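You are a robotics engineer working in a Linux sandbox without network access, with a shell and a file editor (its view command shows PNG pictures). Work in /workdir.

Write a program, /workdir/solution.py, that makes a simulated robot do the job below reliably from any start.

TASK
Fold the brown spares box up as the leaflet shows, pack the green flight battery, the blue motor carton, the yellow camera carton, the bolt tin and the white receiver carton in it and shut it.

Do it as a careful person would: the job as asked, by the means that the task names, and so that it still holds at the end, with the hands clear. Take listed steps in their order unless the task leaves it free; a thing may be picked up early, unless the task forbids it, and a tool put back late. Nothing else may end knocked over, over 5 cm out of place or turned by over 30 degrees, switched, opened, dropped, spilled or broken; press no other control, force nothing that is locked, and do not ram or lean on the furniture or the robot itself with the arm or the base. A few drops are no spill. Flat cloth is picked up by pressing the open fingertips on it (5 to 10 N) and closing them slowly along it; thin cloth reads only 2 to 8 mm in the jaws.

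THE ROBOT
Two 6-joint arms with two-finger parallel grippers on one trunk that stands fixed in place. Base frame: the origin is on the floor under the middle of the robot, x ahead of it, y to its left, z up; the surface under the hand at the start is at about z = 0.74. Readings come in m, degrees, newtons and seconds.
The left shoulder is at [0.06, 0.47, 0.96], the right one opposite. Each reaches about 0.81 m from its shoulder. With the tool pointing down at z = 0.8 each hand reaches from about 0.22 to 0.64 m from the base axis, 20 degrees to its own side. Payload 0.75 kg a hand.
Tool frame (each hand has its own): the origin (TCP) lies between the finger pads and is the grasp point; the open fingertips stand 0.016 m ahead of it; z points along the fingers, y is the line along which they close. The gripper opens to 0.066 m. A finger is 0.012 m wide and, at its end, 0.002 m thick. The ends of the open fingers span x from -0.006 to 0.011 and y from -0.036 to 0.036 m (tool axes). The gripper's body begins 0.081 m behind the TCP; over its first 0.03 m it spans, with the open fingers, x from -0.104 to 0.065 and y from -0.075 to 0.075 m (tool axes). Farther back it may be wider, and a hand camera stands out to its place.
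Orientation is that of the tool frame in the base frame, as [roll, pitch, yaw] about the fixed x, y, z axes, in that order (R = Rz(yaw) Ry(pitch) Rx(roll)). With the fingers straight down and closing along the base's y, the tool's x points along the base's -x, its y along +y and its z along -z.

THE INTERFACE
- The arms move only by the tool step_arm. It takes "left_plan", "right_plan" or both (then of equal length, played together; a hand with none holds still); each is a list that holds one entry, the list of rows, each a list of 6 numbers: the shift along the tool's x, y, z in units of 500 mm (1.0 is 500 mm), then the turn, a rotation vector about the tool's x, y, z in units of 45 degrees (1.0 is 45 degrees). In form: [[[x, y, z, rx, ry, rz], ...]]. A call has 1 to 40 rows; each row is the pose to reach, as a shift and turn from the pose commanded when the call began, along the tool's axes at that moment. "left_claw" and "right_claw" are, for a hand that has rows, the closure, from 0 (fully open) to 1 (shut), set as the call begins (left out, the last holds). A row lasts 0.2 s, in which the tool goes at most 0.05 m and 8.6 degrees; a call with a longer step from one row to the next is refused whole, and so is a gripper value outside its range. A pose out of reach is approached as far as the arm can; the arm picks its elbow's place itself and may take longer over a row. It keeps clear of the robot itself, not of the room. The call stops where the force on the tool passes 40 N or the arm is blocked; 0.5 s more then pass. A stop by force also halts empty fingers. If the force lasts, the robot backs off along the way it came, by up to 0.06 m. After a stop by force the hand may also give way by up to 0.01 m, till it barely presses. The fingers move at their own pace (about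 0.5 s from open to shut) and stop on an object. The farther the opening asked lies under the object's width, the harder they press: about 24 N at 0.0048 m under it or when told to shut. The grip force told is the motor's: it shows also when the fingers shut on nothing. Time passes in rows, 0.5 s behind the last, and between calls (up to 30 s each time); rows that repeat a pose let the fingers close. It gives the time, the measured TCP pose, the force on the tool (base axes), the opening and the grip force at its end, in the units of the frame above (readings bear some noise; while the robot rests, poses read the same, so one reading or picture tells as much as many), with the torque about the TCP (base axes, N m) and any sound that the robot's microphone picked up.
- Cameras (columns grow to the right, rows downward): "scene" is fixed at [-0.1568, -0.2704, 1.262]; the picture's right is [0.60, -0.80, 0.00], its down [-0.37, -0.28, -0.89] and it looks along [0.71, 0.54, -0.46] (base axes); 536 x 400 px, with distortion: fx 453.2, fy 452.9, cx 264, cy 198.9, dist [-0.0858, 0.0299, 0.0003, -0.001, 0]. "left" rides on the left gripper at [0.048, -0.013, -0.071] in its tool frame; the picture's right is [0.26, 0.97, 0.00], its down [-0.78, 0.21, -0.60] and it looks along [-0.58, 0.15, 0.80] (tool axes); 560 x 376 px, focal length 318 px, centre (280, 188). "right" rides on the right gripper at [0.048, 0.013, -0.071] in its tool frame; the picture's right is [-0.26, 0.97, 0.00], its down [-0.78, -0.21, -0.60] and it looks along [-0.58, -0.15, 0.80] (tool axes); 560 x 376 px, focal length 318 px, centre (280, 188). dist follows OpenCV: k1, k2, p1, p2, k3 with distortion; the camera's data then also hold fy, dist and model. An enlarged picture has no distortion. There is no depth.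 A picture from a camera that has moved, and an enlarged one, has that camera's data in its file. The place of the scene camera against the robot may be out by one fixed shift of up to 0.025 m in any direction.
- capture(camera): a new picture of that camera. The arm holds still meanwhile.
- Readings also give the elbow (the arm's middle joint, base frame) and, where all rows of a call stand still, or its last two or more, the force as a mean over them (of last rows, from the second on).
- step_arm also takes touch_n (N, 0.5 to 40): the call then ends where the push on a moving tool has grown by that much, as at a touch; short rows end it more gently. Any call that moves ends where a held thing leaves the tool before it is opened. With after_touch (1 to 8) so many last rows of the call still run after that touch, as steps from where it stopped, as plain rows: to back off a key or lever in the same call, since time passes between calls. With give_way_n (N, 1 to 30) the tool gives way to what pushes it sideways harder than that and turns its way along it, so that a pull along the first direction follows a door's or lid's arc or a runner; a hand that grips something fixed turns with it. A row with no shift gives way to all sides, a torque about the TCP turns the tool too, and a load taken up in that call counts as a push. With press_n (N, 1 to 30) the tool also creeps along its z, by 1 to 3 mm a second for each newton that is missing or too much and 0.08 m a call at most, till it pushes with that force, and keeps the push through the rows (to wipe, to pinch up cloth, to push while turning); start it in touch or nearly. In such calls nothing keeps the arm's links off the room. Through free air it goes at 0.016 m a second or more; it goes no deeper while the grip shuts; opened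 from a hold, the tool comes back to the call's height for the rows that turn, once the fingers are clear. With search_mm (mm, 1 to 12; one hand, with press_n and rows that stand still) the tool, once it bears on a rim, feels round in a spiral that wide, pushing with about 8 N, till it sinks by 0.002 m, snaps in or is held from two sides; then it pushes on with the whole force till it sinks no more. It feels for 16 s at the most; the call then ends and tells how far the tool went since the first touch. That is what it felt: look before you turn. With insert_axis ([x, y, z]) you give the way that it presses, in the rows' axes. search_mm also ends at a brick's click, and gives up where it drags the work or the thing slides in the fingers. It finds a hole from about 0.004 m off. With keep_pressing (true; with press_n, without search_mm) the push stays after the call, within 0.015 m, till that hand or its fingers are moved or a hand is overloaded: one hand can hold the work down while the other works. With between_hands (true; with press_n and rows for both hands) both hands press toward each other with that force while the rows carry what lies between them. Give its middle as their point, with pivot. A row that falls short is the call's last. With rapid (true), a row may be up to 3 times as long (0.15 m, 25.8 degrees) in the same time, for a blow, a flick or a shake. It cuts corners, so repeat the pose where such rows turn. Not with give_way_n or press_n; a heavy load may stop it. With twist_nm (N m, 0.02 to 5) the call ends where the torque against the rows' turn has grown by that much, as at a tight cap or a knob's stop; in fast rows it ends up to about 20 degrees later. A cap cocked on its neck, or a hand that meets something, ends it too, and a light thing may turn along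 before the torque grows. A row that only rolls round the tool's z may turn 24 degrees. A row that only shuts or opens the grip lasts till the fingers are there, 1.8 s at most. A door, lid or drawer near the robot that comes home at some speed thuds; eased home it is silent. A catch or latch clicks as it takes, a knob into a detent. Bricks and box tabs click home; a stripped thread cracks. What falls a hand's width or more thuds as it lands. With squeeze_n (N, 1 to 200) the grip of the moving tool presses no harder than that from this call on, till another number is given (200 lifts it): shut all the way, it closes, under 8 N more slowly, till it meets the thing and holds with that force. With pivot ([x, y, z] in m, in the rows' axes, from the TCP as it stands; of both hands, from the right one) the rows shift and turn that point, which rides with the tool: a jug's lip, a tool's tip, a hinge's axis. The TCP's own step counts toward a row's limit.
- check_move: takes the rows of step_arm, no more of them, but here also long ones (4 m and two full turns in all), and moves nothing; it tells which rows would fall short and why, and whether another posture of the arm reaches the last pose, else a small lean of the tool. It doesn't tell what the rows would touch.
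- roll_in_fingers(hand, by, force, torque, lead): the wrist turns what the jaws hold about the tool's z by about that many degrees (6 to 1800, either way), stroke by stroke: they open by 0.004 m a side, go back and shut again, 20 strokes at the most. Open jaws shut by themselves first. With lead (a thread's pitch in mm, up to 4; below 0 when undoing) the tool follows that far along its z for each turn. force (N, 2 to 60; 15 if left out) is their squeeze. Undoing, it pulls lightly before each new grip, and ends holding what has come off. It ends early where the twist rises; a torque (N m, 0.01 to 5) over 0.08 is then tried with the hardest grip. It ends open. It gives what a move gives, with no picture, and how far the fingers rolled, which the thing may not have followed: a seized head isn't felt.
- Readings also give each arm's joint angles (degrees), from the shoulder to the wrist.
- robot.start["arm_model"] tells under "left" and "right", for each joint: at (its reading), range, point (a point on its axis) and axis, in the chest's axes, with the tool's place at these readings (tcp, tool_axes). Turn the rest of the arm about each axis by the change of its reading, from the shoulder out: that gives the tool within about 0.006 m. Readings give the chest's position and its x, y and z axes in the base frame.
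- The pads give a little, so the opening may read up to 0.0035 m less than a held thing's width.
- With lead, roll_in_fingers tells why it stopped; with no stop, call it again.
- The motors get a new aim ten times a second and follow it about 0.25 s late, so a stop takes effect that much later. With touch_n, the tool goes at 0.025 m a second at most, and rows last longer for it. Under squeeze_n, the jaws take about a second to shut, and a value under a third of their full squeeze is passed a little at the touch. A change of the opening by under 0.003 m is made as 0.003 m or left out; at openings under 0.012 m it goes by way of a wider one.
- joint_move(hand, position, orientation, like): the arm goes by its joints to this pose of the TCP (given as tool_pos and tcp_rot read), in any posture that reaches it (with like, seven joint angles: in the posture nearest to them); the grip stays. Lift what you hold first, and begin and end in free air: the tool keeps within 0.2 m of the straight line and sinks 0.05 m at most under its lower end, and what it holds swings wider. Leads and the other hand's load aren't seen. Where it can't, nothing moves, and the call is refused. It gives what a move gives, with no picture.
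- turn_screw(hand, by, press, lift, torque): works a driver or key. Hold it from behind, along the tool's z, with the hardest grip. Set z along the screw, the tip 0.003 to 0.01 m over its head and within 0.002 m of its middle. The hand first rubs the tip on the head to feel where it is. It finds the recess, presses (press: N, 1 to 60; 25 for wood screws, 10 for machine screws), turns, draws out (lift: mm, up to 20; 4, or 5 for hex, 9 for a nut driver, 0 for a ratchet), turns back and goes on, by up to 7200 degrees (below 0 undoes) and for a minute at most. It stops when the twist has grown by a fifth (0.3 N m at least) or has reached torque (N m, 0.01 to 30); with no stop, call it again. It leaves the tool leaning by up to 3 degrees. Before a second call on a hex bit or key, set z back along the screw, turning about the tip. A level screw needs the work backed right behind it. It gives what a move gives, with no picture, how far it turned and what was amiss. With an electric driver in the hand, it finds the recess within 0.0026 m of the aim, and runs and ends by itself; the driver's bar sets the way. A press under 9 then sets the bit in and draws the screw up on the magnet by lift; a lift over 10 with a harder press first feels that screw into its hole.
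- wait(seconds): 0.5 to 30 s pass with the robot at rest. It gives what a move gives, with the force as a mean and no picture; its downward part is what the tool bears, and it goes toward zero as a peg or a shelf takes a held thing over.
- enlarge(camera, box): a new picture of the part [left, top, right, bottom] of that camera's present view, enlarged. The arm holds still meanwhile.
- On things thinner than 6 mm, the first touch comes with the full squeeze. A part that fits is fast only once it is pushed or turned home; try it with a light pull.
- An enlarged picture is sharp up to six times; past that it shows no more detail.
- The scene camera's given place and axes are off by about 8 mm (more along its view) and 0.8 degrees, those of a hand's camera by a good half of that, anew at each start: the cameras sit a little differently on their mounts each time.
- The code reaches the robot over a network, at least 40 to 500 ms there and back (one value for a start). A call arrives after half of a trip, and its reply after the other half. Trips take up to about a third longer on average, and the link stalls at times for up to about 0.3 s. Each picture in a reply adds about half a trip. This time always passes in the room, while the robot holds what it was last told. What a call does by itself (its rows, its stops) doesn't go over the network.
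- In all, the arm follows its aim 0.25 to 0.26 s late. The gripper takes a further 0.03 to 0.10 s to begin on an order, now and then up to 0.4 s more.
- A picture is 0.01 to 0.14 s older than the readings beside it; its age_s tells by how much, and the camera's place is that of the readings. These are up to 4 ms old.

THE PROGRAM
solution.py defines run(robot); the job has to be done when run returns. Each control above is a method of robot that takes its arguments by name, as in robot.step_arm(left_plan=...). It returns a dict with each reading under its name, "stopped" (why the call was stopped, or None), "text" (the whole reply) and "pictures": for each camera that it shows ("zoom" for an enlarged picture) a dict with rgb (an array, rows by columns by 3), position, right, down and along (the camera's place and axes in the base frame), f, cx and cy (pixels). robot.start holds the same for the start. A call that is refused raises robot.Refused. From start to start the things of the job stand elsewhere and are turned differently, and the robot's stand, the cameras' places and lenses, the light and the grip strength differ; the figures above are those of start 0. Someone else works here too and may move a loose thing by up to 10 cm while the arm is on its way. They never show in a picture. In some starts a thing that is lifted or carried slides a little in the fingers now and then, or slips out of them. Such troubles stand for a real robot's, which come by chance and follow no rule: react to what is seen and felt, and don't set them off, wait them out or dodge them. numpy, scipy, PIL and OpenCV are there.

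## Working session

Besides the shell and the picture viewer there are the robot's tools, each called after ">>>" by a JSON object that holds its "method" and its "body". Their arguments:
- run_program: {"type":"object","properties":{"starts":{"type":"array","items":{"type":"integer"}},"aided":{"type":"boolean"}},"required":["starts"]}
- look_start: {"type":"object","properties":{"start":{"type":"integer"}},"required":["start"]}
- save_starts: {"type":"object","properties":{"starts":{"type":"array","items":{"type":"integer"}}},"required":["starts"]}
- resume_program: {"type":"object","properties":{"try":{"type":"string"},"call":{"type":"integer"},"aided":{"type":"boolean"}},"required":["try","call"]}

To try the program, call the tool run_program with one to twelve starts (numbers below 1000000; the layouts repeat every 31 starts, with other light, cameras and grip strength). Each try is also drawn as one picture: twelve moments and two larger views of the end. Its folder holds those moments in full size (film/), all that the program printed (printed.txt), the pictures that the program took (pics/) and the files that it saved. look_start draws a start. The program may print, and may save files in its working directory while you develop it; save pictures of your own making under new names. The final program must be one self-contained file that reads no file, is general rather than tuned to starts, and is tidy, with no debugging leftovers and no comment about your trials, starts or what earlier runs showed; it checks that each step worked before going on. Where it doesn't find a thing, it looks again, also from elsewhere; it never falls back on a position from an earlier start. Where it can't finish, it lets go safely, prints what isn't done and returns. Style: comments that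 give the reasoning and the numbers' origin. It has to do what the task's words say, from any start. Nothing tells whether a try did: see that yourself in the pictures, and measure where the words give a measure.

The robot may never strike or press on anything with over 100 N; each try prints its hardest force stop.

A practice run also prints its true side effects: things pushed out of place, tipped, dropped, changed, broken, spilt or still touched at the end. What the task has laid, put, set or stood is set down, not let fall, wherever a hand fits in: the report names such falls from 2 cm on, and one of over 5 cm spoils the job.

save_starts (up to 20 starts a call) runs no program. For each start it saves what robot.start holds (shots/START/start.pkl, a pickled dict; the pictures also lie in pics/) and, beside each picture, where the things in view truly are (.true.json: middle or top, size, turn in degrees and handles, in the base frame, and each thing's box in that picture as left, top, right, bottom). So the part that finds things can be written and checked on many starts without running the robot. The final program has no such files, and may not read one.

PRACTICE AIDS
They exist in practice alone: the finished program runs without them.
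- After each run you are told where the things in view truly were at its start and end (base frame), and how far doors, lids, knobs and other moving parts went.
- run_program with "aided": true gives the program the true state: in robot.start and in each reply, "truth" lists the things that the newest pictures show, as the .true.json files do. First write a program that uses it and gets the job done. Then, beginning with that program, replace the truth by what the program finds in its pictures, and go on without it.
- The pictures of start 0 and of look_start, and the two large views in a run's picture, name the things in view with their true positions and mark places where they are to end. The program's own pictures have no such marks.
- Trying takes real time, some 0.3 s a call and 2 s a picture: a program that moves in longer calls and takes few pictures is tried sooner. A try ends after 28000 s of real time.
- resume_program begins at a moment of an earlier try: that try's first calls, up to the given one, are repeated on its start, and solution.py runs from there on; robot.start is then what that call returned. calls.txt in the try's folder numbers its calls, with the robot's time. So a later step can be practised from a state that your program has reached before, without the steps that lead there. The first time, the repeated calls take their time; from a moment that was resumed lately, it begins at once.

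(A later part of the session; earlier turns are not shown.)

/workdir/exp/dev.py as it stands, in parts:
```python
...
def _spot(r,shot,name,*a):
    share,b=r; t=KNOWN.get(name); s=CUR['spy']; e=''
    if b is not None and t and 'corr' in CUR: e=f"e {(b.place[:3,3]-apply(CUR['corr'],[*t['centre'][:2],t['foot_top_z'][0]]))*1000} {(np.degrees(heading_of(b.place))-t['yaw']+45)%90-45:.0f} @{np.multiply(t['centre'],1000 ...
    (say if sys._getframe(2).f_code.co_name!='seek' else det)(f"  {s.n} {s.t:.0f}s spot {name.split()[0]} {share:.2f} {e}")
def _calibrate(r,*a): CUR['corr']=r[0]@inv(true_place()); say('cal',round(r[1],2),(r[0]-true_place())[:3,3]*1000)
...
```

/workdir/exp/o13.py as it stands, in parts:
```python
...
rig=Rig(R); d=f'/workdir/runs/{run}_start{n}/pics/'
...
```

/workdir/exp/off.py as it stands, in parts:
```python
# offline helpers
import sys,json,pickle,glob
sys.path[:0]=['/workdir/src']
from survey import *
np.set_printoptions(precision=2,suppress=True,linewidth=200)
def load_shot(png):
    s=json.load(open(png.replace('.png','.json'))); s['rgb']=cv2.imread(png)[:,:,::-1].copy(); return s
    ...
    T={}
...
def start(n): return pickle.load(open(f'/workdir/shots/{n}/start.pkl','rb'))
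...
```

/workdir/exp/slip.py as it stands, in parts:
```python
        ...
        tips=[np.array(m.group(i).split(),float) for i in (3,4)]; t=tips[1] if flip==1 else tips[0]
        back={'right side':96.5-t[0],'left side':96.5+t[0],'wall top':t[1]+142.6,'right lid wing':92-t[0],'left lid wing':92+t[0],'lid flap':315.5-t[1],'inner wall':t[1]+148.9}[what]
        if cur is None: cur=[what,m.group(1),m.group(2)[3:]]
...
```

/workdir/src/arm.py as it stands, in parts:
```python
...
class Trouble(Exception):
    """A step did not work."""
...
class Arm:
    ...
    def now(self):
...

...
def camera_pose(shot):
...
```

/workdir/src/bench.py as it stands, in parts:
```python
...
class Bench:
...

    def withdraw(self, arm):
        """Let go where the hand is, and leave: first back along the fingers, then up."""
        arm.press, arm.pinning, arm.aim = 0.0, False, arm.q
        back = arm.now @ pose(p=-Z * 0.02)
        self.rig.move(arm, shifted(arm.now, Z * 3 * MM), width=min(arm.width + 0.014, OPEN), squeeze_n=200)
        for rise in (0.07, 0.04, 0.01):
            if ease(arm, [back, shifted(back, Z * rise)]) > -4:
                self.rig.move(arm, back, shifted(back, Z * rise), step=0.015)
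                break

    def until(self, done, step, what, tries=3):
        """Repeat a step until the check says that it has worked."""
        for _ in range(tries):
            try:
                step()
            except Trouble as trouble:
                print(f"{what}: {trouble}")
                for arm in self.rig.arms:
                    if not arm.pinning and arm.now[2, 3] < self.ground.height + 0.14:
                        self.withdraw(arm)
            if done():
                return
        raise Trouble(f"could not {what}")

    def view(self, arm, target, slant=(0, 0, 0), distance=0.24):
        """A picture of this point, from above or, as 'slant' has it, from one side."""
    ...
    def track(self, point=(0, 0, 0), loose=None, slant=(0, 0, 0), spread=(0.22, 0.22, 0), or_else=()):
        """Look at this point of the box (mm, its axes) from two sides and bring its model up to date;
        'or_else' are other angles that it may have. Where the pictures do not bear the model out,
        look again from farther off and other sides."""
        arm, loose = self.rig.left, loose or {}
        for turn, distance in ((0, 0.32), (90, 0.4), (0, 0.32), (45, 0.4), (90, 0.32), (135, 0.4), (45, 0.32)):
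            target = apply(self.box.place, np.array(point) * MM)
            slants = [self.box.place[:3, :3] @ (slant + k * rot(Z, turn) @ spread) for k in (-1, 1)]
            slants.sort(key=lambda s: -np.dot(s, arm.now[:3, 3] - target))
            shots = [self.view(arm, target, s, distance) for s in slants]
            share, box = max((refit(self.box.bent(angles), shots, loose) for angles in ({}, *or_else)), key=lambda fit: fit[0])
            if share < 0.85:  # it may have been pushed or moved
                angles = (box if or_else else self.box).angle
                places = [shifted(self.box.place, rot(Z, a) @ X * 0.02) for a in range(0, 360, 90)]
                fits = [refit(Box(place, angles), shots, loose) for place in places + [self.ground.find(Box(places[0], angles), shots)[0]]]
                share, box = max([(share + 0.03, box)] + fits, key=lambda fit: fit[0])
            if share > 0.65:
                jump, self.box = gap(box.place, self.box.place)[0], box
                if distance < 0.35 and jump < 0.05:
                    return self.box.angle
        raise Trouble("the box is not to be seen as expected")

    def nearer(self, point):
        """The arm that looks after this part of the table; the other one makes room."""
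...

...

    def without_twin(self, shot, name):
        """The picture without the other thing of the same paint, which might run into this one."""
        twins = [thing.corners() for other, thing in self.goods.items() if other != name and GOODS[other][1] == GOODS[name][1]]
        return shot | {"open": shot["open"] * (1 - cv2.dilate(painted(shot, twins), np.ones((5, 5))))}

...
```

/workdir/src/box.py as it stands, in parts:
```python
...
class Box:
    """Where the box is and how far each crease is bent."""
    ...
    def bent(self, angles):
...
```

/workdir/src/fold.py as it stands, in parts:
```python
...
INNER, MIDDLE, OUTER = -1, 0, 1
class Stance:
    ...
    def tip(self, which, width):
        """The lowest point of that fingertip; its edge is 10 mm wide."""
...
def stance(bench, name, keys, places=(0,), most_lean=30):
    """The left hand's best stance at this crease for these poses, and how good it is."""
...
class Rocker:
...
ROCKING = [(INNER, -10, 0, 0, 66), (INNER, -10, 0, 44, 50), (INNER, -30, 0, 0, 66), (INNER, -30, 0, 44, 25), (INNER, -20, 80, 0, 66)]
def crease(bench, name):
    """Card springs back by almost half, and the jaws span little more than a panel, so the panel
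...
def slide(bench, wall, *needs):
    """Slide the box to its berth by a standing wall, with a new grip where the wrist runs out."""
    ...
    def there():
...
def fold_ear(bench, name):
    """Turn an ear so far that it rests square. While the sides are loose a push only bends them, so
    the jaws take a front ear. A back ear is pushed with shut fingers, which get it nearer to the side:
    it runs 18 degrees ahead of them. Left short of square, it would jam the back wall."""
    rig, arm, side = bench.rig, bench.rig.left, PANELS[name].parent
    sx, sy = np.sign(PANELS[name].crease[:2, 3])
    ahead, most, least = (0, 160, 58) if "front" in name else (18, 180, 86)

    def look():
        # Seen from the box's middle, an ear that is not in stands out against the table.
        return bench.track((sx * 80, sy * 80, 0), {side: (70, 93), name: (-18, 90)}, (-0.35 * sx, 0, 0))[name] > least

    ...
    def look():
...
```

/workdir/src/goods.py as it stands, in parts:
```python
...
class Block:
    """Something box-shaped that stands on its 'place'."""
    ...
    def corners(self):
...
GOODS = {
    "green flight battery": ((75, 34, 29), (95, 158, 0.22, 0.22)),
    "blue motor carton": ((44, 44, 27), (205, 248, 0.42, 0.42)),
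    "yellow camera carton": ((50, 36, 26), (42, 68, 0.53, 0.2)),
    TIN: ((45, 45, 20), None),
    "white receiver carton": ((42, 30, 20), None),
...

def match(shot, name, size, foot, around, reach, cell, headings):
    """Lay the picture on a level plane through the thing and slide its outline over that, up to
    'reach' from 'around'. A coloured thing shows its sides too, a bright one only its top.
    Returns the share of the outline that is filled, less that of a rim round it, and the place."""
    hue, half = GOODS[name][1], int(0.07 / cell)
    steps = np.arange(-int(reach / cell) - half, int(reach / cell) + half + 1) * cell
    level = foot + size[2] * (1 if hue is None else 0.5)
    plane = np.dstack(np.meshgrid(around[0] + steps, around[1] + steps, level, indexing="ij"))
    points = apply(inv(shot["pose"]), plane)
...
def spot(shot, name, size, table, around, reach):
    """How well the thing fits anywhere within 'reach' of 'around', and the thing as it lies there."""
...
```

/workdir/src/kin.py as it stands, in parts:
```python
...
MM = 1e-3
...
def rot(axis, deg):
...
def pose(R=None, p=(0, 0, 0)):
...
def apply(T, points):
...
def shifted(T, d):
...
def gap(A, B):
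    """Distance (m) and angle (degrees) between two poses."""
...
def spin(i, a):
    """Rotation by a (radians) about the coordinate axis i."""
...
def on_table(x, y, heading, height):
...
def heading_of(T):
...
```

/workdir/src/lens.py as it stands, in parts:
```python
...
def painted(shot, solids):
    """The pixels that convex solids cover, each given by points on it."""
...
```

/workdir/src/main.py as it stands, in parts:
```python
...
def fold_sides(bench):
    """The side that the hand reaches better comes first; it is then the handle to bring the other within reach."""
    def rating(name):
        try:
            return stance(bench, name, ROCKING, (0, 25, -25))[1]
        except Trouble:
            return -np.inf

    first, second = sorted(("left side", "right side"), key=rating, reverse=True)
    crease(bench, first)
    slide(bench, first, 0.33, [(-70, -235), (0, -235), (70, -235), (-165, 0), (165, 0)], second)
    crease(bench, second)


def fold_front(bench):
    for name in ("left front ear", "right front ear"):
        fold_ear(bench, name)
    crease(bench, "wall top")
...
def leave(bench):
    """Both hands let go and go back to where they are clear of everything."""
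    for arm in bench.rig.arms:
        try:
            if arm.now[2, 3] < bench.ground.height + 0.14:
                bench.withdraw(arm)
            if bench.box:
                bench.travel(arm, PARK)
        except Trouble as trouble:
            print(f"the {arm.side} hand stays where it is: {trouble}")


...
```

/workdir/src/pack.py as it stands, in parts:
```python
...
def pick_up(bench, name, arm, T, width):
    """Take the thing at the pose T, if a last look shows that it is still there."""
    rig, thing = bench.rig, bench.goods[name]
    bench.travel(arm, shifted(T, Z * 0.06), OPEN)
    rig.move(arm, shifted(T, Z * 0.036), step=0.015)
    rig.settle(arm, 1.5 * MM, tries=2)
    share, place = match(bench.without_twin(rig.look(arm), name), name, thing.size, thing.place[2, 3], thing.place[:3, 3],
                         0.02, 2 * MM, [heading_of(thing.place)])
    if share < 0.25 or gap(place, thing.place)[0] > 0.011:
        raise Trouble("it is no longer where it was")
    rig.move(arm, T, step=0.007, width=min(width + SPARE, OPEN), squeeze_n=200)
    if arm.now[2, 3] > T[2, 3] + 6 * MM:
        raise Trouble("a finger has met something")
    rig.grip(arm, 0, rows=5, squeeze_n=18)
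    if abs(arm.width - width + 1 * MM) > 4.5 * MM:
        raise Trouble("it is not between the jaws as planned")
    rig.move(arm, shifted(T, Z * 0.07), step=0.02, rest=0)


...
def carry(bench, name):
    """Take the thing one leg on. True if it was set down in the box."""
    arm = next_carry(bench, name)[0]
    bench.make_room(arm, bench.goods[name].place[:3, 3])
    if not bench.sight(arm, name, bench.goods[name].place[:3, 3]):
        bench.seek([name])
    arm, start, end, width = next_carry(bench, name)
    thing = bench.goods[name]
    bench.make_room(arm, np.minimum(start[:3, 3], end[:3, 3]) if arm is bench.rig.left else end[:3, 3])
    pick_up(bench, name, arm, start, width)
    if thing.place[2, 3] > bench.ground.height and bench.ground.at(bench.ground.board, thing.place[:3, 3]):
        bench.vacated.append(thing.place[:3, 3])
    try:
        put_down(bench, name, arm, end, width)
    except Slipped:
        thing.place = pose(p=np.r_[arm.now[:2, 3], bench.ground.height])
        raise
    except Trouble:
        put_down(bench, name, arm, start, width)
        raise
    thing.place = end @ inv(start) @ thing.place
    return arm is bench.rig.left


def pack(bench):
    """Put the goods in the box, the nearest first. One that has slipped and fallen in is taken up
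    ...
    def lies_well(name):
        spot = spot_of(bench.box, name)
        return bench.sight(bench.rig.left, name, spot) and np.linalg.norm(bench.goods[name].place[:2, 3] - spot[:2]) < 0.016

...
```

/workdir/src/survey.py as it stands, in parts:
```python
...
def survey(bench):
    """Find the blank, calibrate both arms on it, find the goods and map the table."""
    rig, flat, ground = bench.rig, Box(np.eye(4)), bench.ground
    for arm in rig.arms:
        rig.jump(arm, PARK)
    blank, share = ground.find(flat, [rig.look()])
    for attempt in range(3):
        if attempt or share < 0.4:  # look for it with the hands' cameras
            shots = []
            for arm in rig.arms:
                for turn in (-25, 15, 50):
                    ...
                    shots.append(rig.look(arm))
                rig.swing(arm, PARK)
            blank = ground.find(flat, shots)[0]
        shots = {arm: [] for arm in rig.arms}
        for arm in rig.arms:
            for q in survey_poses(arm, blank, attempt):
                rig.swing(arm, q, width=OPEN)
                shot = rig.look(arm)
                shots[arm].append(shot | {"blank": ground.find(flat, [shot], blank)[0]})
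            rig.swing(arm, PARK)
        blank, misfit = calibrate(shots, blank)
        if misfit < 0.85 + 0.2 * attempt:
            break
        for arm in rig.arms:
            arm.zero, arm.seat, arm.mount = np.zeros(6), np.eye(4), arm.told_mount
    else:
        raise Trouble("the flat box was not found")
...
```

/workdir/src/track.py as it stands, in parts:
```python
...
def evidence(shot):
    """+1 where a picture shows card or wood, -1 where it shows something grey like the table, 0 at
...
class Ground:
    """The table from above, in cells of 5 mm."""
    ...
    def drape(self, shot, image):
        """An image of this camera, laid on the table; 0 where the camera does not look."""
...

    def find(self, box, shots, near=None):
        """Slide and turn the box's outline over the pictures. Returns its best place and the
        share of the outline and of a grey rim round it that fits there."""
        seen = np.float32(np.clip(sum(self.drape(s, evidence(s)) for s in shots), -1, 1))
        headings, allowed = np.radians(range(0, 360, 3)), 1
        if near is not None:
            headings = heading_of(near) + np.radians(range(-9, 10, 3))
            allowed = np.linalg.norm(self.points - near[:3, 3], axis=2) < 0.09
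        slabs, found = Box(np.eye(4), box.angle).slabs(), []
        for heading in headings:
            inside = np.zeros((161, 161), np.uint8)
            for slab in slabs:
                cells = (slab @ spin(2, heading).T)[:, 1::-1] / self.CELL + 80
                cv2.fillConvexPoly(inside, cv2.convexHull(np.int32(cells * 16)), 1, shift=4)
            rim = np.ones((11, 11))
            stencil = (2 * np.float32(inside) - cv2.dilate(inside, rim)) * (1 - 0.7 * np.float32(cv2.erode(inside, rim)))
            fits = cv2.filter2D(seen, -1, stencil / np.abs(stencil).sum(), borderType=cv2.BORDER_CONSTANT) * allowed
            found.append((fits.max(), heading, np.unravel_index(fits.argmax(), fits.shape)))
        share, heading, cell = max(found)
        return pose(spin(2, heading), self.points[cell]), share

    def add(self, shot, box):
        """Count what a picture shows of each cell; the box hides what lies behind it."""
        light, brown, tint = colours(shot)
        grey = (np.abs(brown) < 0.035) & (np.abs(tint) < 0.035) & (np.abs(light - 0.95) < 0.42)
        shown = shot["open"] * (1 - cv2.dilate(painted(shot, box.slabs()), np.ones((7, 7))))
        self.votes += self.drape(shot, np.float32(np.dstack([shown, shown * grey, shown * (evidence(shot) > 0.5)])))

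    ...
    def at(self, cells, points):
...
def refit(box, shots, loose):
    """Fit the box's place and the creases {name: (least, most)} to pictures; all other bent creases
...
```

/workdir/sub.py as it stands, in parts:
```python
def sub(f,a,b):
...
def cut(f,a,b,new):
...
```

```bash
cd /workdir; cat src/arm.py; cat src/see.py | sed -n 1,80p; cat sub.py b lg dt
```

```text
from kin import *
from lens import *
# ---------------------------------------------------------------- the arms

class Trouble(Exception):
    """A step did not work."""


class Stopped(Trouble):
    """The robot ended a move by itself."""


class Slipped(Stopped):
    """What the fingers held has left them."""


# The fingers as the scene camera shows them (tool axes, m): each ends in an edge 10 mm wide and
# 1.3 mm thick, 16 mm ahead of the TCP. From there back the inner face falls away by 0.095, the
# outer face by 0.43, and the two narrow sides by 0.2 (+x) and 0.35 (-x).
TIP = np.array([3.6, 0, 16]) * MM
OPEN = 66 * MM


def finger(k, width=OPEN):
    """The middle of the inner edge of the fingertip on the side k (+1 or -1) of the tool's y."""
    return TIP + [0, k * width / 2, 0]


@lru_cache
def hand_points(width):
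    """Points on the hand's skin (tool axes), about 7 mm apart on the fingers, which come first."""
    points = []
    for k in (-1, 1):
        for d in range(0, 85, 7):
            inner, outer = width / MM / 2 + 0.095 * d, width / MM / 2 + min(1.3 + 0.43 * d, 30)
            xs = np.linspace(max(-1.4 - 0.35 * d, -28), 8.6 + 0.2 * d, 2 + d // 14)
            points += [(x, k * y, 16 - d) for x in xs for y in (inner, outer)]
    # the jaws' rail, the camera, its bracket on the other side, and the wrist
    for xs, half, z in (((-22, 22), 77, -74), ((48, 65), 35, -62), ((-104, -80, -55), 25, -94), ((-35, 35), 35, -170)):
        points += [(x, y, z - dz) for x in xs for y in np.linspace(-half, half, 7) for dz in (0, 30)]
    return np.array(points) * MM


def claw_for(width):
    return float(np.clip(1 - width / OPEN, 0, 1))


def tool(point, at, along, across):
    """Tool pose with its own 'point' at 'at', the fingers along 'along', y near 'across'."""
    z = unit(along)
    y = unit(across - z * np.dot(across, z))
    R = np.c_[np.cross(y, z), y, z]
    return pose(R, at - R @ point)


class Arm:
    """One arm, driven by where its fingers truly are.

    A joint comes to rest short of its command by its friction and its sag, both measured from
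    commands and readings in free air, so every row is sent that much farther. The zero errors
    of the joints and the camera's seat are found anew at each start (see calibrate)."""

    FRICTION = np.radians([0.13, 1.0, 0.36, 0.08, 0.16, 0.15])
    SAG = np.radians([0, 2.88, 1.45, 2.4, 2.0, 0])  # per metre of level lever
    STIFFNESS = np.array([170, 195, 300, 75, 135, 10.0])  # N m per radian
    press, press_at = 0.0, TIP  # newtons with which this point of the tool bears down
    drag = np.zeros(3)  # how hard it pulls along the table meanwhile, as a share of that
    pinning = False  # it holds the blank down while the other hand works
    lost = False  # after a stop the commanded pose is known to some millimetres only

    def __init__(self, side, start):
        self.side = side
        self.chain = Chain(side, start)
        self.zero = np.zeros(6)   # true joint angles less the readings
        self.seat = np.eye(4)     # true tool frame in the frame that the joints give
        self.read(start)
        self.told_mount = inv(self.reading) @ camera_pose(start["pictures"][side])
        self.mount = self.told_mount
        self.command = self.reading
        self.aim = self.q         # joint angles last aimed at
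        self.slack = np.zeros(6)  # where each joint stands in its friction band, -1 to 1
        self.drift = np.zeros(3)  # what the command has to lie beside the model's

    def read(self, reply):
        R = Rot.from_euler("xyz", reply[self.side + "_tcp_rot"], degrees=True).as_matrix()
        self.reading = pose(R, reply[self.side + "_tool_pos"])
        coarse = np.radians(np.delete(reply[self.side + "_joint angles"], 2))
        fine = self.chain.inverse(self.reading, coarse)
        self.q = fine if fine is not None and np.abs(fine - coarse).max() < 0.03 else coarse
        self.width = reply[self.side + "_gripper_width"]
        self.force = np.array(reply[self.side + "_ft_force"])

    def true(self, q):
        return self.chain.forward(q + self.zero) @ self.seat

    @property
    def now(self):
        return self.true(self.q)

    @property
    def goal(self):
        return self.true(self.aim)

    def solve(self, T, near=None):
        q = self.chain.inverse(T @ inv(self.seat), near)
        return None if q is None else q - self.zero

    def margin(self, q):
        """How many degrees q keeps from the joints' ends, a straight elbow (11.3) and the
        wrist's singular posture; below 0 it should not be used."""
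        if q is None:
            return -180.0
        low, high = self.chain.limits.T
        return np.degrees(min((q - low).min() - 0.07, (high - q).min() - 0.07, q[2] - 0.40, q[4] - 0.14))

    def sag(self, q):
        T, axes, points = self.chain.links(q)
        loads = np.array([points[3]] * 3 + [T[:3, 3]] * 3)
        return self.SAG * (np.cross(loads - points, Z) * axes).sum(1)

    def lean(self, q):
        """How far each joint is to be sent beyond q for the hand to bear down."""
        T, axes, points = self.chain.links(q)
        force = self.press * (self.drag - Z)
        return np.cross(axes, apply(T, self.press_at) - points) @ force / self.STIFFNESS

    def lead(self, q, slack):
        """How far each joint is to be sent ahead for its friction. The shoulder's grows with the
        arm's weight on it; where the hand bears down, the table carries much of that."""
        wrist = self.chain.links(q)[2][3] - self.chain.shoulder
        lead = self.FRICTION * slack
        lead[1] *= (0.33 + 1.8 * np.hypot(*wrist[:2])) * (1 - min(self.press / 17, 1) * (0.7 if slack[1] < 0 else 0.2))
        return lead

    def rows(self, path, loaded):
        """Commands for a path of joint angles. Under load the reading lags on purpose, so the
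        path goes on from the last aim; in free air it goes on from the reading."""
        last, slack, out = self.aim if loaded else self.q, self.slack, []
        for q in path:
            slack = np.clip(slack + (q - last) / np.radians(0.1), -1, 1)
            sent = q + self.sag(q) + self.lean(q) + self.lead(q, slack)
            T = self.chain.forward(np.clip(sent, *(self.chain.limits.T + [[0.015], [-0.015]])))
            out.append((shifted(T, self.drift), q, slack))
            last = q
        return out


class Rig:
    """The robot with both its arms."""

    ROW, TURN = 0.048, 8.3  # the most that a row may go, m and degrees

    def __init__(self, robot):
        self.robot = robot
        self.left, self.right = self.arms = [Arm(s, robot.start) for s in ("left", "right")]
        self.text = ""

    def other(self, arm):
        return self.left if arm is self.right else self.right

    def call(self, name, **args):
        try:
            reply = getattr(self.robot, name)(**args)
        except self.robot.Refused as refusal:
            raise Trouble(f"the robot refused a move: {refusal}") from None
        if "left_tool_pos" in reply:
            for arm in self.arms:
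                arm.read(reply)
            self.text += reply["text"]
        return reply

    def jump(self, arm, q):
        """Go by the joints, in free air. It also makes the commanded pose known exactly."""
        T = arm.chain.forward(q + arm.sag(q))
        self.call("joint_move", hand=arm.side, position=T[:3, 3].tolist(),
                  orientation=Rot.from_matrix(T[:3, :3]).as_euler("xyz", degrees=True).tolist(),
                  like=np.insert(np.degrees(q), 2, 0).tolist())
        arm.command, arm.aim, arm.drift, arm.lost = T, q, np.zeros(3), False
        arm.slack = np.clip((q - arm.q) / arm.FRICTION, -1, 1)

    def play(self, paths, width=None, loaded=False, rest=1, **options):
        """Send {arm: joint angles for each row}."""
        n = max(len(p) for p in paths.values()) + rest
        plans = {a: a.rows(list(p) + [p[-1]] * (n - len(p)), loaded) for a, p in paths.items()}
        steps = {a: [] for a in plans}
        for i in range(n):  # split the rows that the friction's lead has made too long
            before = {a: plans[a][i - 1][0] if i else a.command for a in plans}
            parts = max(int(max(np.divide(gap(before[a], plans[a][i][0]), (self.ROW, self.TURN)))) + 1
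                        for a in plans)
            for a in plans:
                T, q, slack = plans[a][i]
                steps[a] += [(blend(before[a], T, (k + 1) / parts), q, slack) for k in range(parts)]
        for a, w in (width or {}).items():
            options[a.side + "_claw"] = claw_for(w)
        for first in range(0, len(next(iter(steps.values()))), 40):
            args = dict(options)
            for a in steps:
                moves = [inv(a.command) @ s[0] for s in steps[a][first:first + 40]]
                args[a.side + "_plan"] = [[np.r_[D[:3, 3] / 0.5, np.degrees(rotvec(D[:3, :3])) / 45].tolist()
                                           for D in moves]]
            reply = self.call("step_arm", **args)
            stopped = reply["stopped"] or ("out of reach" in reply["text"] and "a pose was out of reach")
            if stopped:  # both hands' commands are now their measured poses
                for a in self.arms:
                    a.command, a.aim = a.chain.forward(a.q + a.sag(a.q)), a.q
                    a.slack, a.lost = np.zeros(6), True
                for a in self.arms:
                    if a.pinning and a not in paths:
                        self.play({a: [a.aim]}, loaded=True, rest=0)
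                    else:
                        a.press, a.pinning = 0.0, False
                raise (Slipped if "left the tool" in stopped else Stopped)(stopped)
            for a in steps:
                a.command, a.aim, a.slack = steps[a][first:first + 40][-1]

    def trace(self, arm, poses, step=0.01, about=TIP):
        """Joint angles along straight lines through the poses, 'step' m (or 300 degrees
        for each metre of it) a row."""
        T, q, path = arm.goal, arm.aim, []
        for goal in poses:
            d = np.linalg.norm(apply(goal, about) - apply(T, about))
            n = int(max(d / step, gap(T, goal)[1] / min(7.0, 500 * step))) + 1
            for k in range(n):
                q = arm.solve(blend(T, goal, (k + 1) / n, about), q)
                if q is None:
                    raise Trouble(f"the {arm.side} hand does not reach {goal[:3, 3].round(3)}")
                path.append(q)
            T = goal
        return path

    def move(self, arm, *poses, step=0.01, about=TIP, width=None, **options):
        return self.play({arm: self.trace(arm, poses, step, about)},
                         None if width is None else {arm: width}, **options)

    def swing(self, arm, *stations, width=None):
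        """A free move through these joint angles, straight in the joints, 33 mm a row at the most."""
        fine = np.vstack([np.linspace(a, b, 9)[:-1] for a, b in zip((arm.aim,) + stations, stations)] + [stations[-1]])
        poses = [arm.true(q) for q in fine]
        rows = np.cumsum([0] + [max(np.divide(gap(a, b), (0.033, 7.2))) + 1e-6 for a, b in zip(poses, poses[1:])])
        marks = np.linspace(0, rows[-1], int(rows[-1]) + 2)[1:]
        self.play({arm: np.array([np.interp(marks, rows, joint) for joint in fine.T]).T}, None if width is None else {arm: width})
        if gap(arm.now, arm.goal)[0] > 0.012:
            self.jump(arm, arm.aim)
        if gap(arm.now, arm.goal)[0] > 0.025:
            arm.aim, arm.lost = arm.q, True
            raise Trouble(f"the {arm.side} hand did not get where it was sent")

    def settle(self, arm, within=1 * MM, about=TIP, tries=4):
        """In free air, bring the reading to the aim; returns what is left."""
        for i in range(tries + 1):
            off = apply(arm.goal, about) - apply(arm.now, about)
            if np.linalg.norm(off) < within or i == tries:
                return off
            arm.drift = np.clip(arm.drift + 0.6 * off, -0.02, 0.02)
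            self.play({arm: [arm.aim]})

    def grip(self, arm, width, rows=3, **options):
        return self.play({arm: [arm.aim] * rows}, {arm: width}, loaded=True, rest=0, **options)

    def look(self, arm=None):
        """A picture of a hand's camera, with the joint angles at which it was taken, or of the
        scene camera. "open" is 0 where the hand's own fingers may be."""
        name = arm.side if arm else "scene"
        shot = dict(self.call("capture", camera=name)["pictures"][name])
        shot["pose"], shot["open"] = camera_pose(shot), np.ones(shot["rgb"].shape[:2], np.uint8)
        if arm:
            q = arm.chain.inverse(shot["pose"] @ inv(arm.told_mount), arm.q)
            shot["q"] = arm.q if q is None else q
            shot["pose"] = arm.true(shot["q"]) @ arm.mount
            points = hand_points(OPEN)
            fingers = [apply(arm.true(shot["q"]), points[(k * points[:, 1] > 0) & (points[:, 2] > -0.06)]) for k in (-1, 1)]
            shot["open"] -= cv2.dilate(painted(shot, fingers), np.ones((13, 13)))
        return shot


def camera_pose(shot):
    U, _, V = np.linalg.svd(np.c_[shot["right"], shot["down"], shot["along"]])
    return pose(U @ V, shot["position"])
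from arm import *
# ---------------------------------------------------------------- pictures

def layers(shot):
    """Brightness and brownness. Card is far redder than blue under any lamp; the table, the
    walls and the robot are grey. The 60 keeps the grain of dark places down."""
    if "light" not in shot:
        rgb = shot["rgb"].astype(np.float32)
        shot["light"] = rgb.sum(2)
        shot["brown"] = (rgb[..., 0] - rgb[..., 2]) / (shot["light"] + 60)
    return shot["light"], shot["brown"]


def normals(shot, view, points, along, outward):
    """Pixels of edge points and the edges' normals in the picture, pointing outward."""
    uv = pixels(shot, apply(view, points))
    t = pixels(shot, apply(view, points + along * MM)) - uv
    n = np.c_[t[:, 1], -t[:, 0]] / (np.linalg.norm(t, axis=1)[:, None] + 1e-9)
    out = pixels(shot, apply(view, points + outward * MM)) - uv
    return uv, n * np.sign((n * out).sum(1))[:, None]


def steepest_fall(image, uv, n, reach):
    """Where, within 'reach' pixels along each normal, the image falls most over 3 pixels."""
    k = np.arange(-reach - 2, reach + 2.1, 0.5)
    lines = uv[:, None] + k[None, :, None] * n[:, None]
    side = np.c_[n[:, 1], -n[:, 0]][:, None]
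    values = sum(sample(image, lines + side * d) for d in (-1.5, 0, 1.5)) / 3
    fall = cv2.GaussianBlur(values[:, :-6] - values[:, 6:], (5, 1), 0)
    i, r = fall[:, 1:-1].argmax(1) + 1, np.arange(len(uv))
    a, b, c = fall[r, i - 1], fall[r, i], fall[r, i + 1]
    offset = k[i + 3] + np.clip(0.25 * (a - c) / np.minimum(a - 2 * b + c, -1e-6), -0.5, 0.5)
    return uv + offset[:, None] * n, b


class Edges:
    """Points of a model's edges and where a picture shows them."""

    def __init__(self, shot, points, n, hits, keep):
        self.shot, self.points, self.n, self.hits = shot, points[keep], n[keep], hits[keep]

    def misfit(self, view):
        return ((pixels(self.shot, apply(view, self.points)) - self.hits) * self.n).sum(1)


def finger_edges(shot, view, reach):
    """The outline of the two open fingertips, dark against what lies behind."""
    points, along, outward = [], [], []
    for k in (-1, 1):
        for a, b, out in (((9.0, 35.2, 14), (13.0, 43.8, -6), (1, 0, 0)),
                          ((7.1, 33, 16), (0.1, 33, 16), (0, -1, 0)),
                          ((-2.1, 33.2, 14), (-10.2, 35.4, -9), (0, -1, 0))):
            a, b, out = np.multiply([a, b, out], [1, k, 1])
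            points += list(np.linspace(a, b, 8) * MM)
            along += [unit(b - a)] * 8
            outward += [out] * 8
    points = np.array(points)
    uv, n = normals(shot, view, points, np.array(along), np.array(outward, float))
    hits, rise = steepest_fall(-layers(shot)[0], uv, n, reach)
    return Edges(shot, points, n, hits, rise > 50)


# Half the outline of the flat blank (mm), from a rectified picture of it. Origin: the middle of
# the floor panel, on the table; y runs toward the lid.
HALF = np.array([(36, -200), (38, -203), (69, -203), (71, -200), (90.8, -200), (94.3, -144), (100.3, -144),
                 (100.3, -148), (136.5, -148), (146, -128), (146, -89.2), (148, -89.2), (148, 89.2),
                 (146, 89.2), (146, 128), (136.5, 148), (100.3, 148), (93, 149.6), (101, 151.3), (109.5, 157),
                 (118, 167.5), (127, 182), (135, 197.5), (135, 293), (93, 309.6), (92.7, 316.7), (87, 317),
                 (76, 359.6)]) * MM
OUTLINE = np.vstack([HALF, HALF[::-1] * [-1, 1]])
CARD = 3 * MM


def rim_points(polygon, step=6 * MM):
    """Points along the sides of a polygon (counter-clockwise), with the sides' directions."""
    points, along = [], []
    for a, b in zip(polygon, np.roll(polygon, -1, 0)):
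        length = np.linalg.norm(b - a)
        if length > 8 * MM:
            n = int(length / step)
def sub(f,a,b):
    s=open(f).read(); assert s.count(a)==1,(f,a,s.count(a)); open(f,'w').write(s.replace(a,b))
def cut(f,a,b,new):
    s=open(f).read(); i=s.index(a); j=s.index(b,i) if b else len(s); open(f,'w').write(s[:i]+new+s[j:])
#!/bin/bash
cd /workdir; python3 build.py $(cat parts.txt) exp/dev.py "$@"; python3 -c "import ast;ast.parse(open('solution.py').read())"
#!/bin/bash
# lg run start [from] [to]
sed 's/np.float64//g; s/  */ /g; s/stopped in //; s/the force on the tool passed its limit at//; s/(the readings.*//' /workdir/runs/$1_start$2/log.txt | cut -c1-${W:-150} | sed -n "${3:-1},${4:-\$}p"
#!/bin/bash
# dt run start [pattern]
grep -E "${3:-.}" /workdir/runs/$1_start$2/detail.txt | sed 's/  */ /g; s/\[ /[/g; s/ \]/]/g; s/move<//; s/tips //; s/stopped in //; s/the force on the tool passed its limit at//; s/(the readings.*//' | cut -c1-${W:-170}
```

```bash
cd /workdir; cp -r src src_old3; cat > /tmp/e1.py <<'EOF'
from sub import *
# 1. fold_sides
cut('src/main.py','    def rating(name):','    slide(bench, first','''    def rating(name):
        try:
            st, score = stance(bench, name, ROCKING, (0, 25, -25))
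        except Trouble:
            return -np.inf
        # The outer fingertip has to sink below the card. Before x = 0.26 it may meet the robot's own stand.
        return score - max(0.26 - apply(st.at(INNER, -8, 0, 0, 66), st.tip(OUTER, 66))[0], 0) / (1.5 * MM)

    first, second = sorted(("left side", "right side"), key=rating, reverse=True)
    try:
        crease(bench, first)
    except Trouble:
        first, second = second, first
        crease(bench, first)
''')
sub('src/main.py','if arm.now[2, 3] < bench.ground.height + 0.14:','if bench.is_low(arm):')
sub('src/bench.py','if not arm.pinning and arm.now[2, 3] < self.ground.height + 0.14:','if not arm.pinning and self.is_low(arm):')
sub('src/bench.py','''    def withdraw(self, arm):''','''    def is_low(self, arm):
        """True if the hand may be touching something; the open lid stands 23 cm high."""
        return arm.now[2, 3] < self.ground.height + 0.25

    def withdraw(self, arm):''')
# 5. track
cut('src/bench.py','            share, box = max((refit(self.box.bent(angles)','            if share > 0.65:','''            states = [self.box.bent(angles) for angles in ({}, *or_else)]
            share, box = max((refit(state, shots, loose) for state in states), key=lambda fit: fit[0])
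            if share < 0.85:  # it may have been pushed or moved
                guesses = [Box(shifted(self.box.place, rot(Z, a) @ X * 0.02), (box if or_else else self.box).angle) for a in range(0, 360, 90)]
                guesses += [Box(self.ground.find(state, shots, 0.14, 72)[0], state.angle) for state in states]
                share, box = max([(share + 0.03, box)] + [refit(guess, shots, loose) for guess in guesses], key=lambda fit: fit[0])
''')
cut('src/track.py','    def find(self, box, shots, near=None):','    def add(self','''    def find(self, box, shots, reach=np.inf, turn=180):
        """Slide and turn the box's outline, as each camera would see it, over the pictures: up to 'reach'
        and 'turn' degrees from its place. Returns its best place and the share of the outline and of a
        grey rim round it that fits there."""
        views = [(shot["pose"][:3, 3] - np.r_[box.place[:2, 3], self.height], np.float32(self.drape(shot, evidence(shot)))) for shot in shots]
        allowed = np.linalg.norm(self.points[..., :2] - box.place[:2, 3], axis=2) < reach
        slabs, rim, found = Box(np.eye(4), box.angle).slabs(), np.ones((11, 11)), []
        for heading in heading_of(box.place) + np.radians(range(-turn, turn + 1, 3)):
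            fits = 0
            for eye, seen in views:
                inside = np.zeros((161, 161), np.uint8)
                for slab in slabs:
                    rays = slab @ spin(2, heading).T - eye
                    cells = (eye + rays * eye[2] / np.maximum(-rays[:, 2:], 0.03))[:, 1::-1] / self.CELL + 80
                    cv2.fillConvexPoly(inside, cv2.convexHull(np.int32(cells * 16)), 1, shift=4)
                stencil = (2 * np.float32(inside) - cv2.dilate(inside, rim)) * (1 - 0.7 * np.float32(cv2.erode(inside, rim)))
                fits += cv2.filter2D(seen, -1, stencil / np.abs(stencil).sum(), borderType=cv2.BORDER_CONSTANT) * allowed
            found.append((fits.max() / len(shots), heading, np.unravel_index(fits.argmax(), fits.shape)))
        share, heading, cell = max(found)
        return pose(spin(2, heading), self.points[cell]), share

''')
sub('src/survey.py','rig, flat, ground = bench.rig, Box(np.eye(4)), bench.ground','rig, flat, ground = bench.rig, Box(pose(p=X * 0.45)), bench.ground')
sub('src/survey.py','ground.find(flat, [shot], blank)[0]','ground.find(Box(blank), [shot], 0.09, 9)[0]')
# 2. seek and sight
cut('src/bench.py','    def without_twin(self',None,'''    def alike(self, name):
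        """The other things of the same paint, which might run into this one in a picture."""
        return [thing for other, thing in self.goods.items() if other != name and GOODS[other][1] == GOODS[name][1]]

    def sight(self, arm, names, point):
        """Look down at this point. If one of these things lies there, on any of its faces, note how and
        return its name. Glare can pale a paint, so a fit that leaves doubt gets a second look, from aside."""
        fits = []
        for slant in ((0, 0, 0), (-0.25, 0.2 if arm is self.rig.left else -0.2, 0)):
            shot = self.view(arm, np.r_[point[:2], self.ground.height + 0.025], slant, 0.2)
            self.ground.add(shot, self.box)
            for doubt, order in ((0, [0, 1, 2]), (0.12, [0, 2, 1]), (0.12, [1, 2, 0])):
                for name in names:
                    size = np.array(GOODS[name][0])[order] * MM
                    share, thing = spot(without(shot, self.alike(name)), name, size, self.ground.height, point, 0.05)
                    fits.append((share - doubt, name, thing))
                share, name, thing = max(fits, key=lambda fit: fit[0])
                if share > 0.86:
                    break
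            if not 0.45 < share < 0.86:
                break
        if share < 0.72:
            return None
        self.goods[name] = thing
        return name

    def scan(self, station, missing):
        """One wide picture; what looks like one of the missing things from afar gets a close look."""
        arm = self.nearer(station)
        shot = self.view(arm, np.r_[station, self.ground.height], distance=0.3)
        self.ground.add(shot, self.box)
        passed = [thing for name, thing in self.goods.items() if name not in missing]
        for name in missing * 2:
            if name in missing:
                size = np.array(GOODS[name][0]) * MM
                share, place = match(without(shot, passed), name, size, self.ground.height, station, 0.16, 3 * MM, np.radians(range(0, 180, 15)))
                if share > 0.35:
                    found = place[0, 3] < 0.67 and self.sight(arm, [n for n in missing if GOODS[n][1] == GOODS[name][1]], place[:3, 3])
                    passed.append(self.goods[found] if found else Block(place, size + 0.01))
                    if found:
                        missing.remove(found)

    def seek(self, names):
        """Search the table for these goods, outward from where they were last seen, or else from the others."""
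        def places(names):
            return [self.goods[name].place[:2, 3] for name in names if name in self.goods]

        missing = list(names)
        stations = places(missing) + [np.array([x, y]) for x in (0.37, 0.48, 0.59) for y in np.arange(-0.42, 0.55, 0.12)]
        while missing and stations:
            likely = np.mean(places(missing) or places(GOODS) or [(0.45, -0.2)], axis=0)
            stations.sort(key=lambda station: -np.linalg.norm(station - likely))
            try:
                self.scan(stations.pop(), missing)
            except Trouble as trouble:
                print(f"look for the {missing[0]}: {trouble}")
        if missing:
            raise Trouble(f"the {' and the '.join(missing)} could not be found")
''')
sub('src/goods.py','def match(shot, name','''def without(shot, things):
    """The picture with these things masked."""
    return shot | {"open": shot["open"] * (1 - cv2.dilate(painted(shot, [thing.corners() for thing in things]), np.ones((5, 5))))}


def match(shot, name''')
sub('src/pack.py','match(bench.without_twin(rig.look(arm), name), name,','match(without(rig.look(arm), bench.alike(name)), name,')
sub('src/pack.py','if not bench.sight(arm, name, bench','if not bench.sight(arm, [name], bench')
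sub('src/pack.py','bench.sight(bench.rig.left, name, spot)','bench.sight(bench.rig.left, [name], spot)')
sub('exp/dev.py',"(say if sys._getframe(2).f_code.co_name!='seek' else det)(","(say if share>.5 else det)(")
EOF
PYTHONPATH=. python3 /tmp/e1.py; grep -n "find(" src/*.py; grep -n "def painted" -A14 src/*.py; ls runs/090_start16 | head -80 | tr '\n' ' '; cat exp/o13.py
```

```text
src/bench.py:151:                guesses += [Box(self.ground.find(state, shots, 0.14, 72)[0], state.angle) for state in states]
src/see.py:108:        edges = find(shot, view, reach)
src/see.py:112:    return view, find(shot, view, reaches[-1])
src/survey.py:32:    blank, share = ground.find(flat, [rig.look()])
src/survey.py:41:            blank = ground.find(flat, shots)[0]
src/survey.py:47:                shots[arm].append(shot | {"blank": ground.find(Box(blank), [shot], 0.09, 9)[0]})
src/track.py:49:    def find(self, box, shots, reach=np.inf, turn=180):
src/lens.py:26:def painted(shot, solids):
src/lens.py-27-    """The pixels that convex solids cover, each given by points on it."""
src/lens.py-28-    mask, view = np.zeros(shot["rgb"].shape[:2], np.uint8), inv(shot["pose"])
src/lens.py-29-    for points in solids:
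src/lens.py-30-        points = apply(view, points)
src/lens.py-31-        points = points[points[:, 2] > 0.02]
src/lens.py-32-        if len(points) > 2:
src/lens.py-33-            cv2.fillConvexPoly(mask, cv2.convexHull(np.int32(pixels(shot, points) * 16)), 1, shift=4)
src/lens.py-34-    return mask
calls.txt ck_1.pkl ck_2.pkl ck_3.pkl ck_4.pkl ck_5.pkl ck_6.pkl ck_l858.pkl ck_lf348.pkl ck_rf348.pkl detail.txt film film.png log.txt map.png pics printed.txt rf_0060.pkl rf_0082.pkl rf_0099.pkl rf_0119.pkl rf_0137.pkl rf_0147.pkl rf_0151.pkl rf_0173.pkl rf_0188.pkl rf_0208.pkl rf_0226.pkl rf_0236.pkl rf_0247.pkl rf_0251.pkl rf_0262.pkl rf_0266.pkl rf_0288.pkl rf_0303.pkl rf_0318.pkl rf_0333.pkl rf_0348.pkl rf_0367.pkl rf_0410.pkl rf_0414.pkl rf_0421.pkl rf_0425.pkl rf_0432.pkl rf_0445.pkl rf_0449.pkl rf_0471.pkl rf_0491.pkl rf_0506.pkl rf_0516.pkl rf_0520.pkl rf_0542.pkl rf_0558.pkl rf_0575.pkl rf_0590.pkl rf_0594.pkl rf_0616.pkl rf_0632.pkl rf_0649.pkl rf_0685.pkl rf_0724.pkl rf_0765.pkl rf_0805.pkl rf_0845.pkl rf_0858.pkl rf_0874.pkl rf_0878.pkl rf_0882.pkl rf_0886.pkl s_893_end.png solution.py from off import *
import see
run,n=sys.argv[1],int(sys.argv[2])
class R: start=start(n)
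rig=Rig(R); d=f'/workdir/runs/{run}_start{n}/pics/'
fs=sorted(f for f in glob.glob(d+'*.png') if '000' not in f and 'scene' not in f)[:14]
g=Ground(.74); flat=Box(np.eye(4)); blank=place(n)
shots={a:[] for a in rig.arms}
for f in fs:
    a=rig.left if 'left' in f else rig.right
    s=posed(a,load_shot(f)); s['blank']=g.find(flat,[s],blank)[0]; s['f_']=f; shots[a].append(s)
B,m=calibrate(shots,blank); print(m,(B-place(n))[:3,3]*1000)
ims=[]
for a in rig.arms:
    print(a.side,np.degrees(a.zero),(a.mount-a.told_mount)[:3,3]*1000,a.seat[:3,3]*1000)
    for s in shots[a]:
        view0=inv(a.true(s['q'])@a.mount)@B
        view,e=fit_view(blank_edges,s,inv(s['pose'])@s['blank'],(20,10,5,3))
        D=view0@inv(view); e0=blank_edges(s,view0,5)
        print(s['f_'][-13:],(np.abs(e.misfit(view))<.7).sum(),len(e.points),'D',D[:3,3]*1000,np.degrees(rotvec(D[:3,:3])),'px',np.median(np.abs(e0.misfit(view0))).round(2))
        im=s['rgb'][:,:,::-1].copy()
        for p in pixels(s,apply(view0,e0.points)): cv2.circle(im,tuple(np.int32(p+.5)),1,(0,0,255))
        ims.append(im)
    bright=dict(shots[a][0],rgb=np.percentile([s['rgb'] for s in shots[a]],75,axis=0)); bright.pop('light',None)
    t=finger_edges(bright,inv(a.mount),3); print('tips',len(t.points),t.misfit(inv(a.mount)).round(1))
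    im=np.uint8(bright['rgb'][:,:,::-1]).copy()
    for p in pixels(bright,apply(inv(a.mount),t.points)): cv2.circle(im,tuple(np.int32(p+.5)),1,(0,0,255))
    ims.append(im)
cv2.imwrite('/workdir/m0.png',cv2.resize(np.vstack([np.hstack(ims[i:i+4]) for i in (0,4)]),None,fx=.7,fy=.7,interpolation=cv2.INTER_AREA))
```

```bash
cd /workdir/exp; cat > o17.py <<'EOF'
from off import *
import time
g=Ground(.74); flat=Box(pose(p=X*.45))
out=[]
for n in range(0,31,3):
    s=dict(start(n)['pictures']['scene']); s['pose']=camera_pose(s); s['open']=np.ones(s['rgb'].shape[:2],np.uint8)
    B,share=g.find(flat,[s]); d,a=gap(B,place(n)); out.append(f"{n}:{share:.2f}/{d*1000:.0f}/{a:.0f}")
print(*out)
def load_rf(f):
    d=pickle.load(open(f,'rb')); shots=[]
    for s in d['shots']:
        rgb=cv2.imdecode(np.frombuffer(s['png'],np.uint8),1)[:,:,::-1].copy()
        shots.append(s['cam']|dict(rgb=rgb,pose=s['pose'],open=np.unpackbits(s['open'])[:rgb.shape[0]*rgb.shape[1]].reshape(rgb.shape[:2])))
    return d,shots
rng=np.random.default_rng(0)
for f in sorted(glob.glob('/workdir/runs/090_start16/rf_*.pkl'))[::3]+sorted(glob.glob('/workdir/runs/090_start16/rf_*.pkl'))[-5:]:
    d,shots=load_rf(f); T=d['true']; ang=d['angle']
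    if int(f[-8:-4])>870: ang=ang|{k:v for k,v in d['ang'].items() if k in('back wall','lid','lid flap')}
    res=[]
    for k in range(2):
        P=shifted(T@on_table(0,0,np.radians(rng.uniform(-50,50)),0),rot(Z,rng.uniform(0,360))@X*.1)
        t=time.time(); B,sh=g.find(Box(P,ang),shots,.14,72); t=time.time()-t
        share,b=refit(Box(B,ang),shots,d['loose']); res.append(f"{sh:.2f} {gap(B,T)[0]*1000:.0f}/{gap(B,T)[1]:.0f} -> {share:.2f} {gap(b.place,T)[0]*1000:.0f}/{gap(b.place,T)[1]:.0f}")
    print(f[-8:-4],*res,f'{t:.1f}s',sep=' | ')
EOF
python3 o17.py
```

```text
0:0.79/38/0 3:0.70/45/2 6:0.88/7/1 9:0.89/22/1 12:0.82/37/2 15:0.80/18/1 18:0.69/24/0 21:0.66/18/1 24:0.62/26/2 27:0.76/56/1 30:0.73/49/1
0060 | 0.41 4/1 -> 0.88 3/0 | 0.41 4/1 -> 0.88 3/0 | 2.5s
0119 | 0.37 15/2 -> 0.54 17/0 | 0.40 3/1 -> 0.92 3/0 | 2.3s
0151 | 0.44 3/2 -> 0.78 3/1 | 0.44 3/1 -> 0.79 3/1 | 1.9s
0208 | 0.39 16/0 -> 1.03 3/0 | 0.40 8/1 -> 1.03 3/0 | 2.3s
0247 | 0.31 18/3 -> 0.99 3/0 | 0.31 18/2 -> 0.99 3/0 | 2.3s
0266 | 0.31 5/2 -> 0.99 3/0 | 0.31 12/2 -> 1.00 3/0 | 2.7s
0318 | 0.30 14/3 -> 0.96 3/1 | 0.31 14/4 -> 0.95 3/1 | 1.8s
0367 | 0.44 24/2 -> 0.97 2/1 | 0.43 25/2 -> 0.97 2/1 | 1.8s
0421 | 0.37 3/0 -> 0.98 3/1 | 0.36 10/0 -> 0.98 3/1 | 1.7s
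0445 | 0.39 15/2 -> 0.96 3/0 | 0.38 21/2 -> 0.96 3/0 | 1.8s
0491 | 0.41 12/2 -> 0.85 2/0 | 0.41 3/0 -> 0.85 2/0 | 2.2s
0520 | 0.44 4/1 -> 0.89 4/0 | 0.44 9/0 -> 0.86 3/0 | 1.9s
0575 | 0.38 14/0 -> 1.07 3/1 | 0.37 3/1 -> 1.07 3/1 | 1.8s
0616 | 0.37 7/1 -> 0.97 3/0 | 0.38 4/1 -> 0.97 3/0 | 2.0s
0685 | 0.37 19/2 -> 0.83 4/1 | 0.35 18/0 -> 0.83 4/1 | 1.8s
0805 | 0.35 22/1 -> 0.87 3/1 | 0.35 25/2 -> 0.87 3/1 | 1.8s
0874 | 0.36 17/10 -> 0.71 3/1 | 0.39 10/6 -> 0.71 4/0 | 1.7s
0886 | 0.00 188/76 -> 0.00 188/76 | 0.00 211/11 -> 0.00 211/11 | 1.8s
0858 | 0.42 8/3 -> 0.95 2/0 | 0.47 15/0 -> 0.93 2/0 | 1.8s
0874 | 0.35 11/9 -> 0.70 3/1 | 0.38 39/3 -> 0.72 4/1 | 1.8s
0878 | 0.39 15/5 -> 0.98 3/0 | 0.42 12/3 -> 0.98 3/0 | 1.7s
0882 | 0.00 238/15 -> 0.00 238/15 | 0.00 87/36 -> 0.00 87/36 | 1.8s
0886 | 0.03 203/57 -> 0.00 203/57 | 0.00 89/97 -> 0.00 89/97 | 1.8s
```

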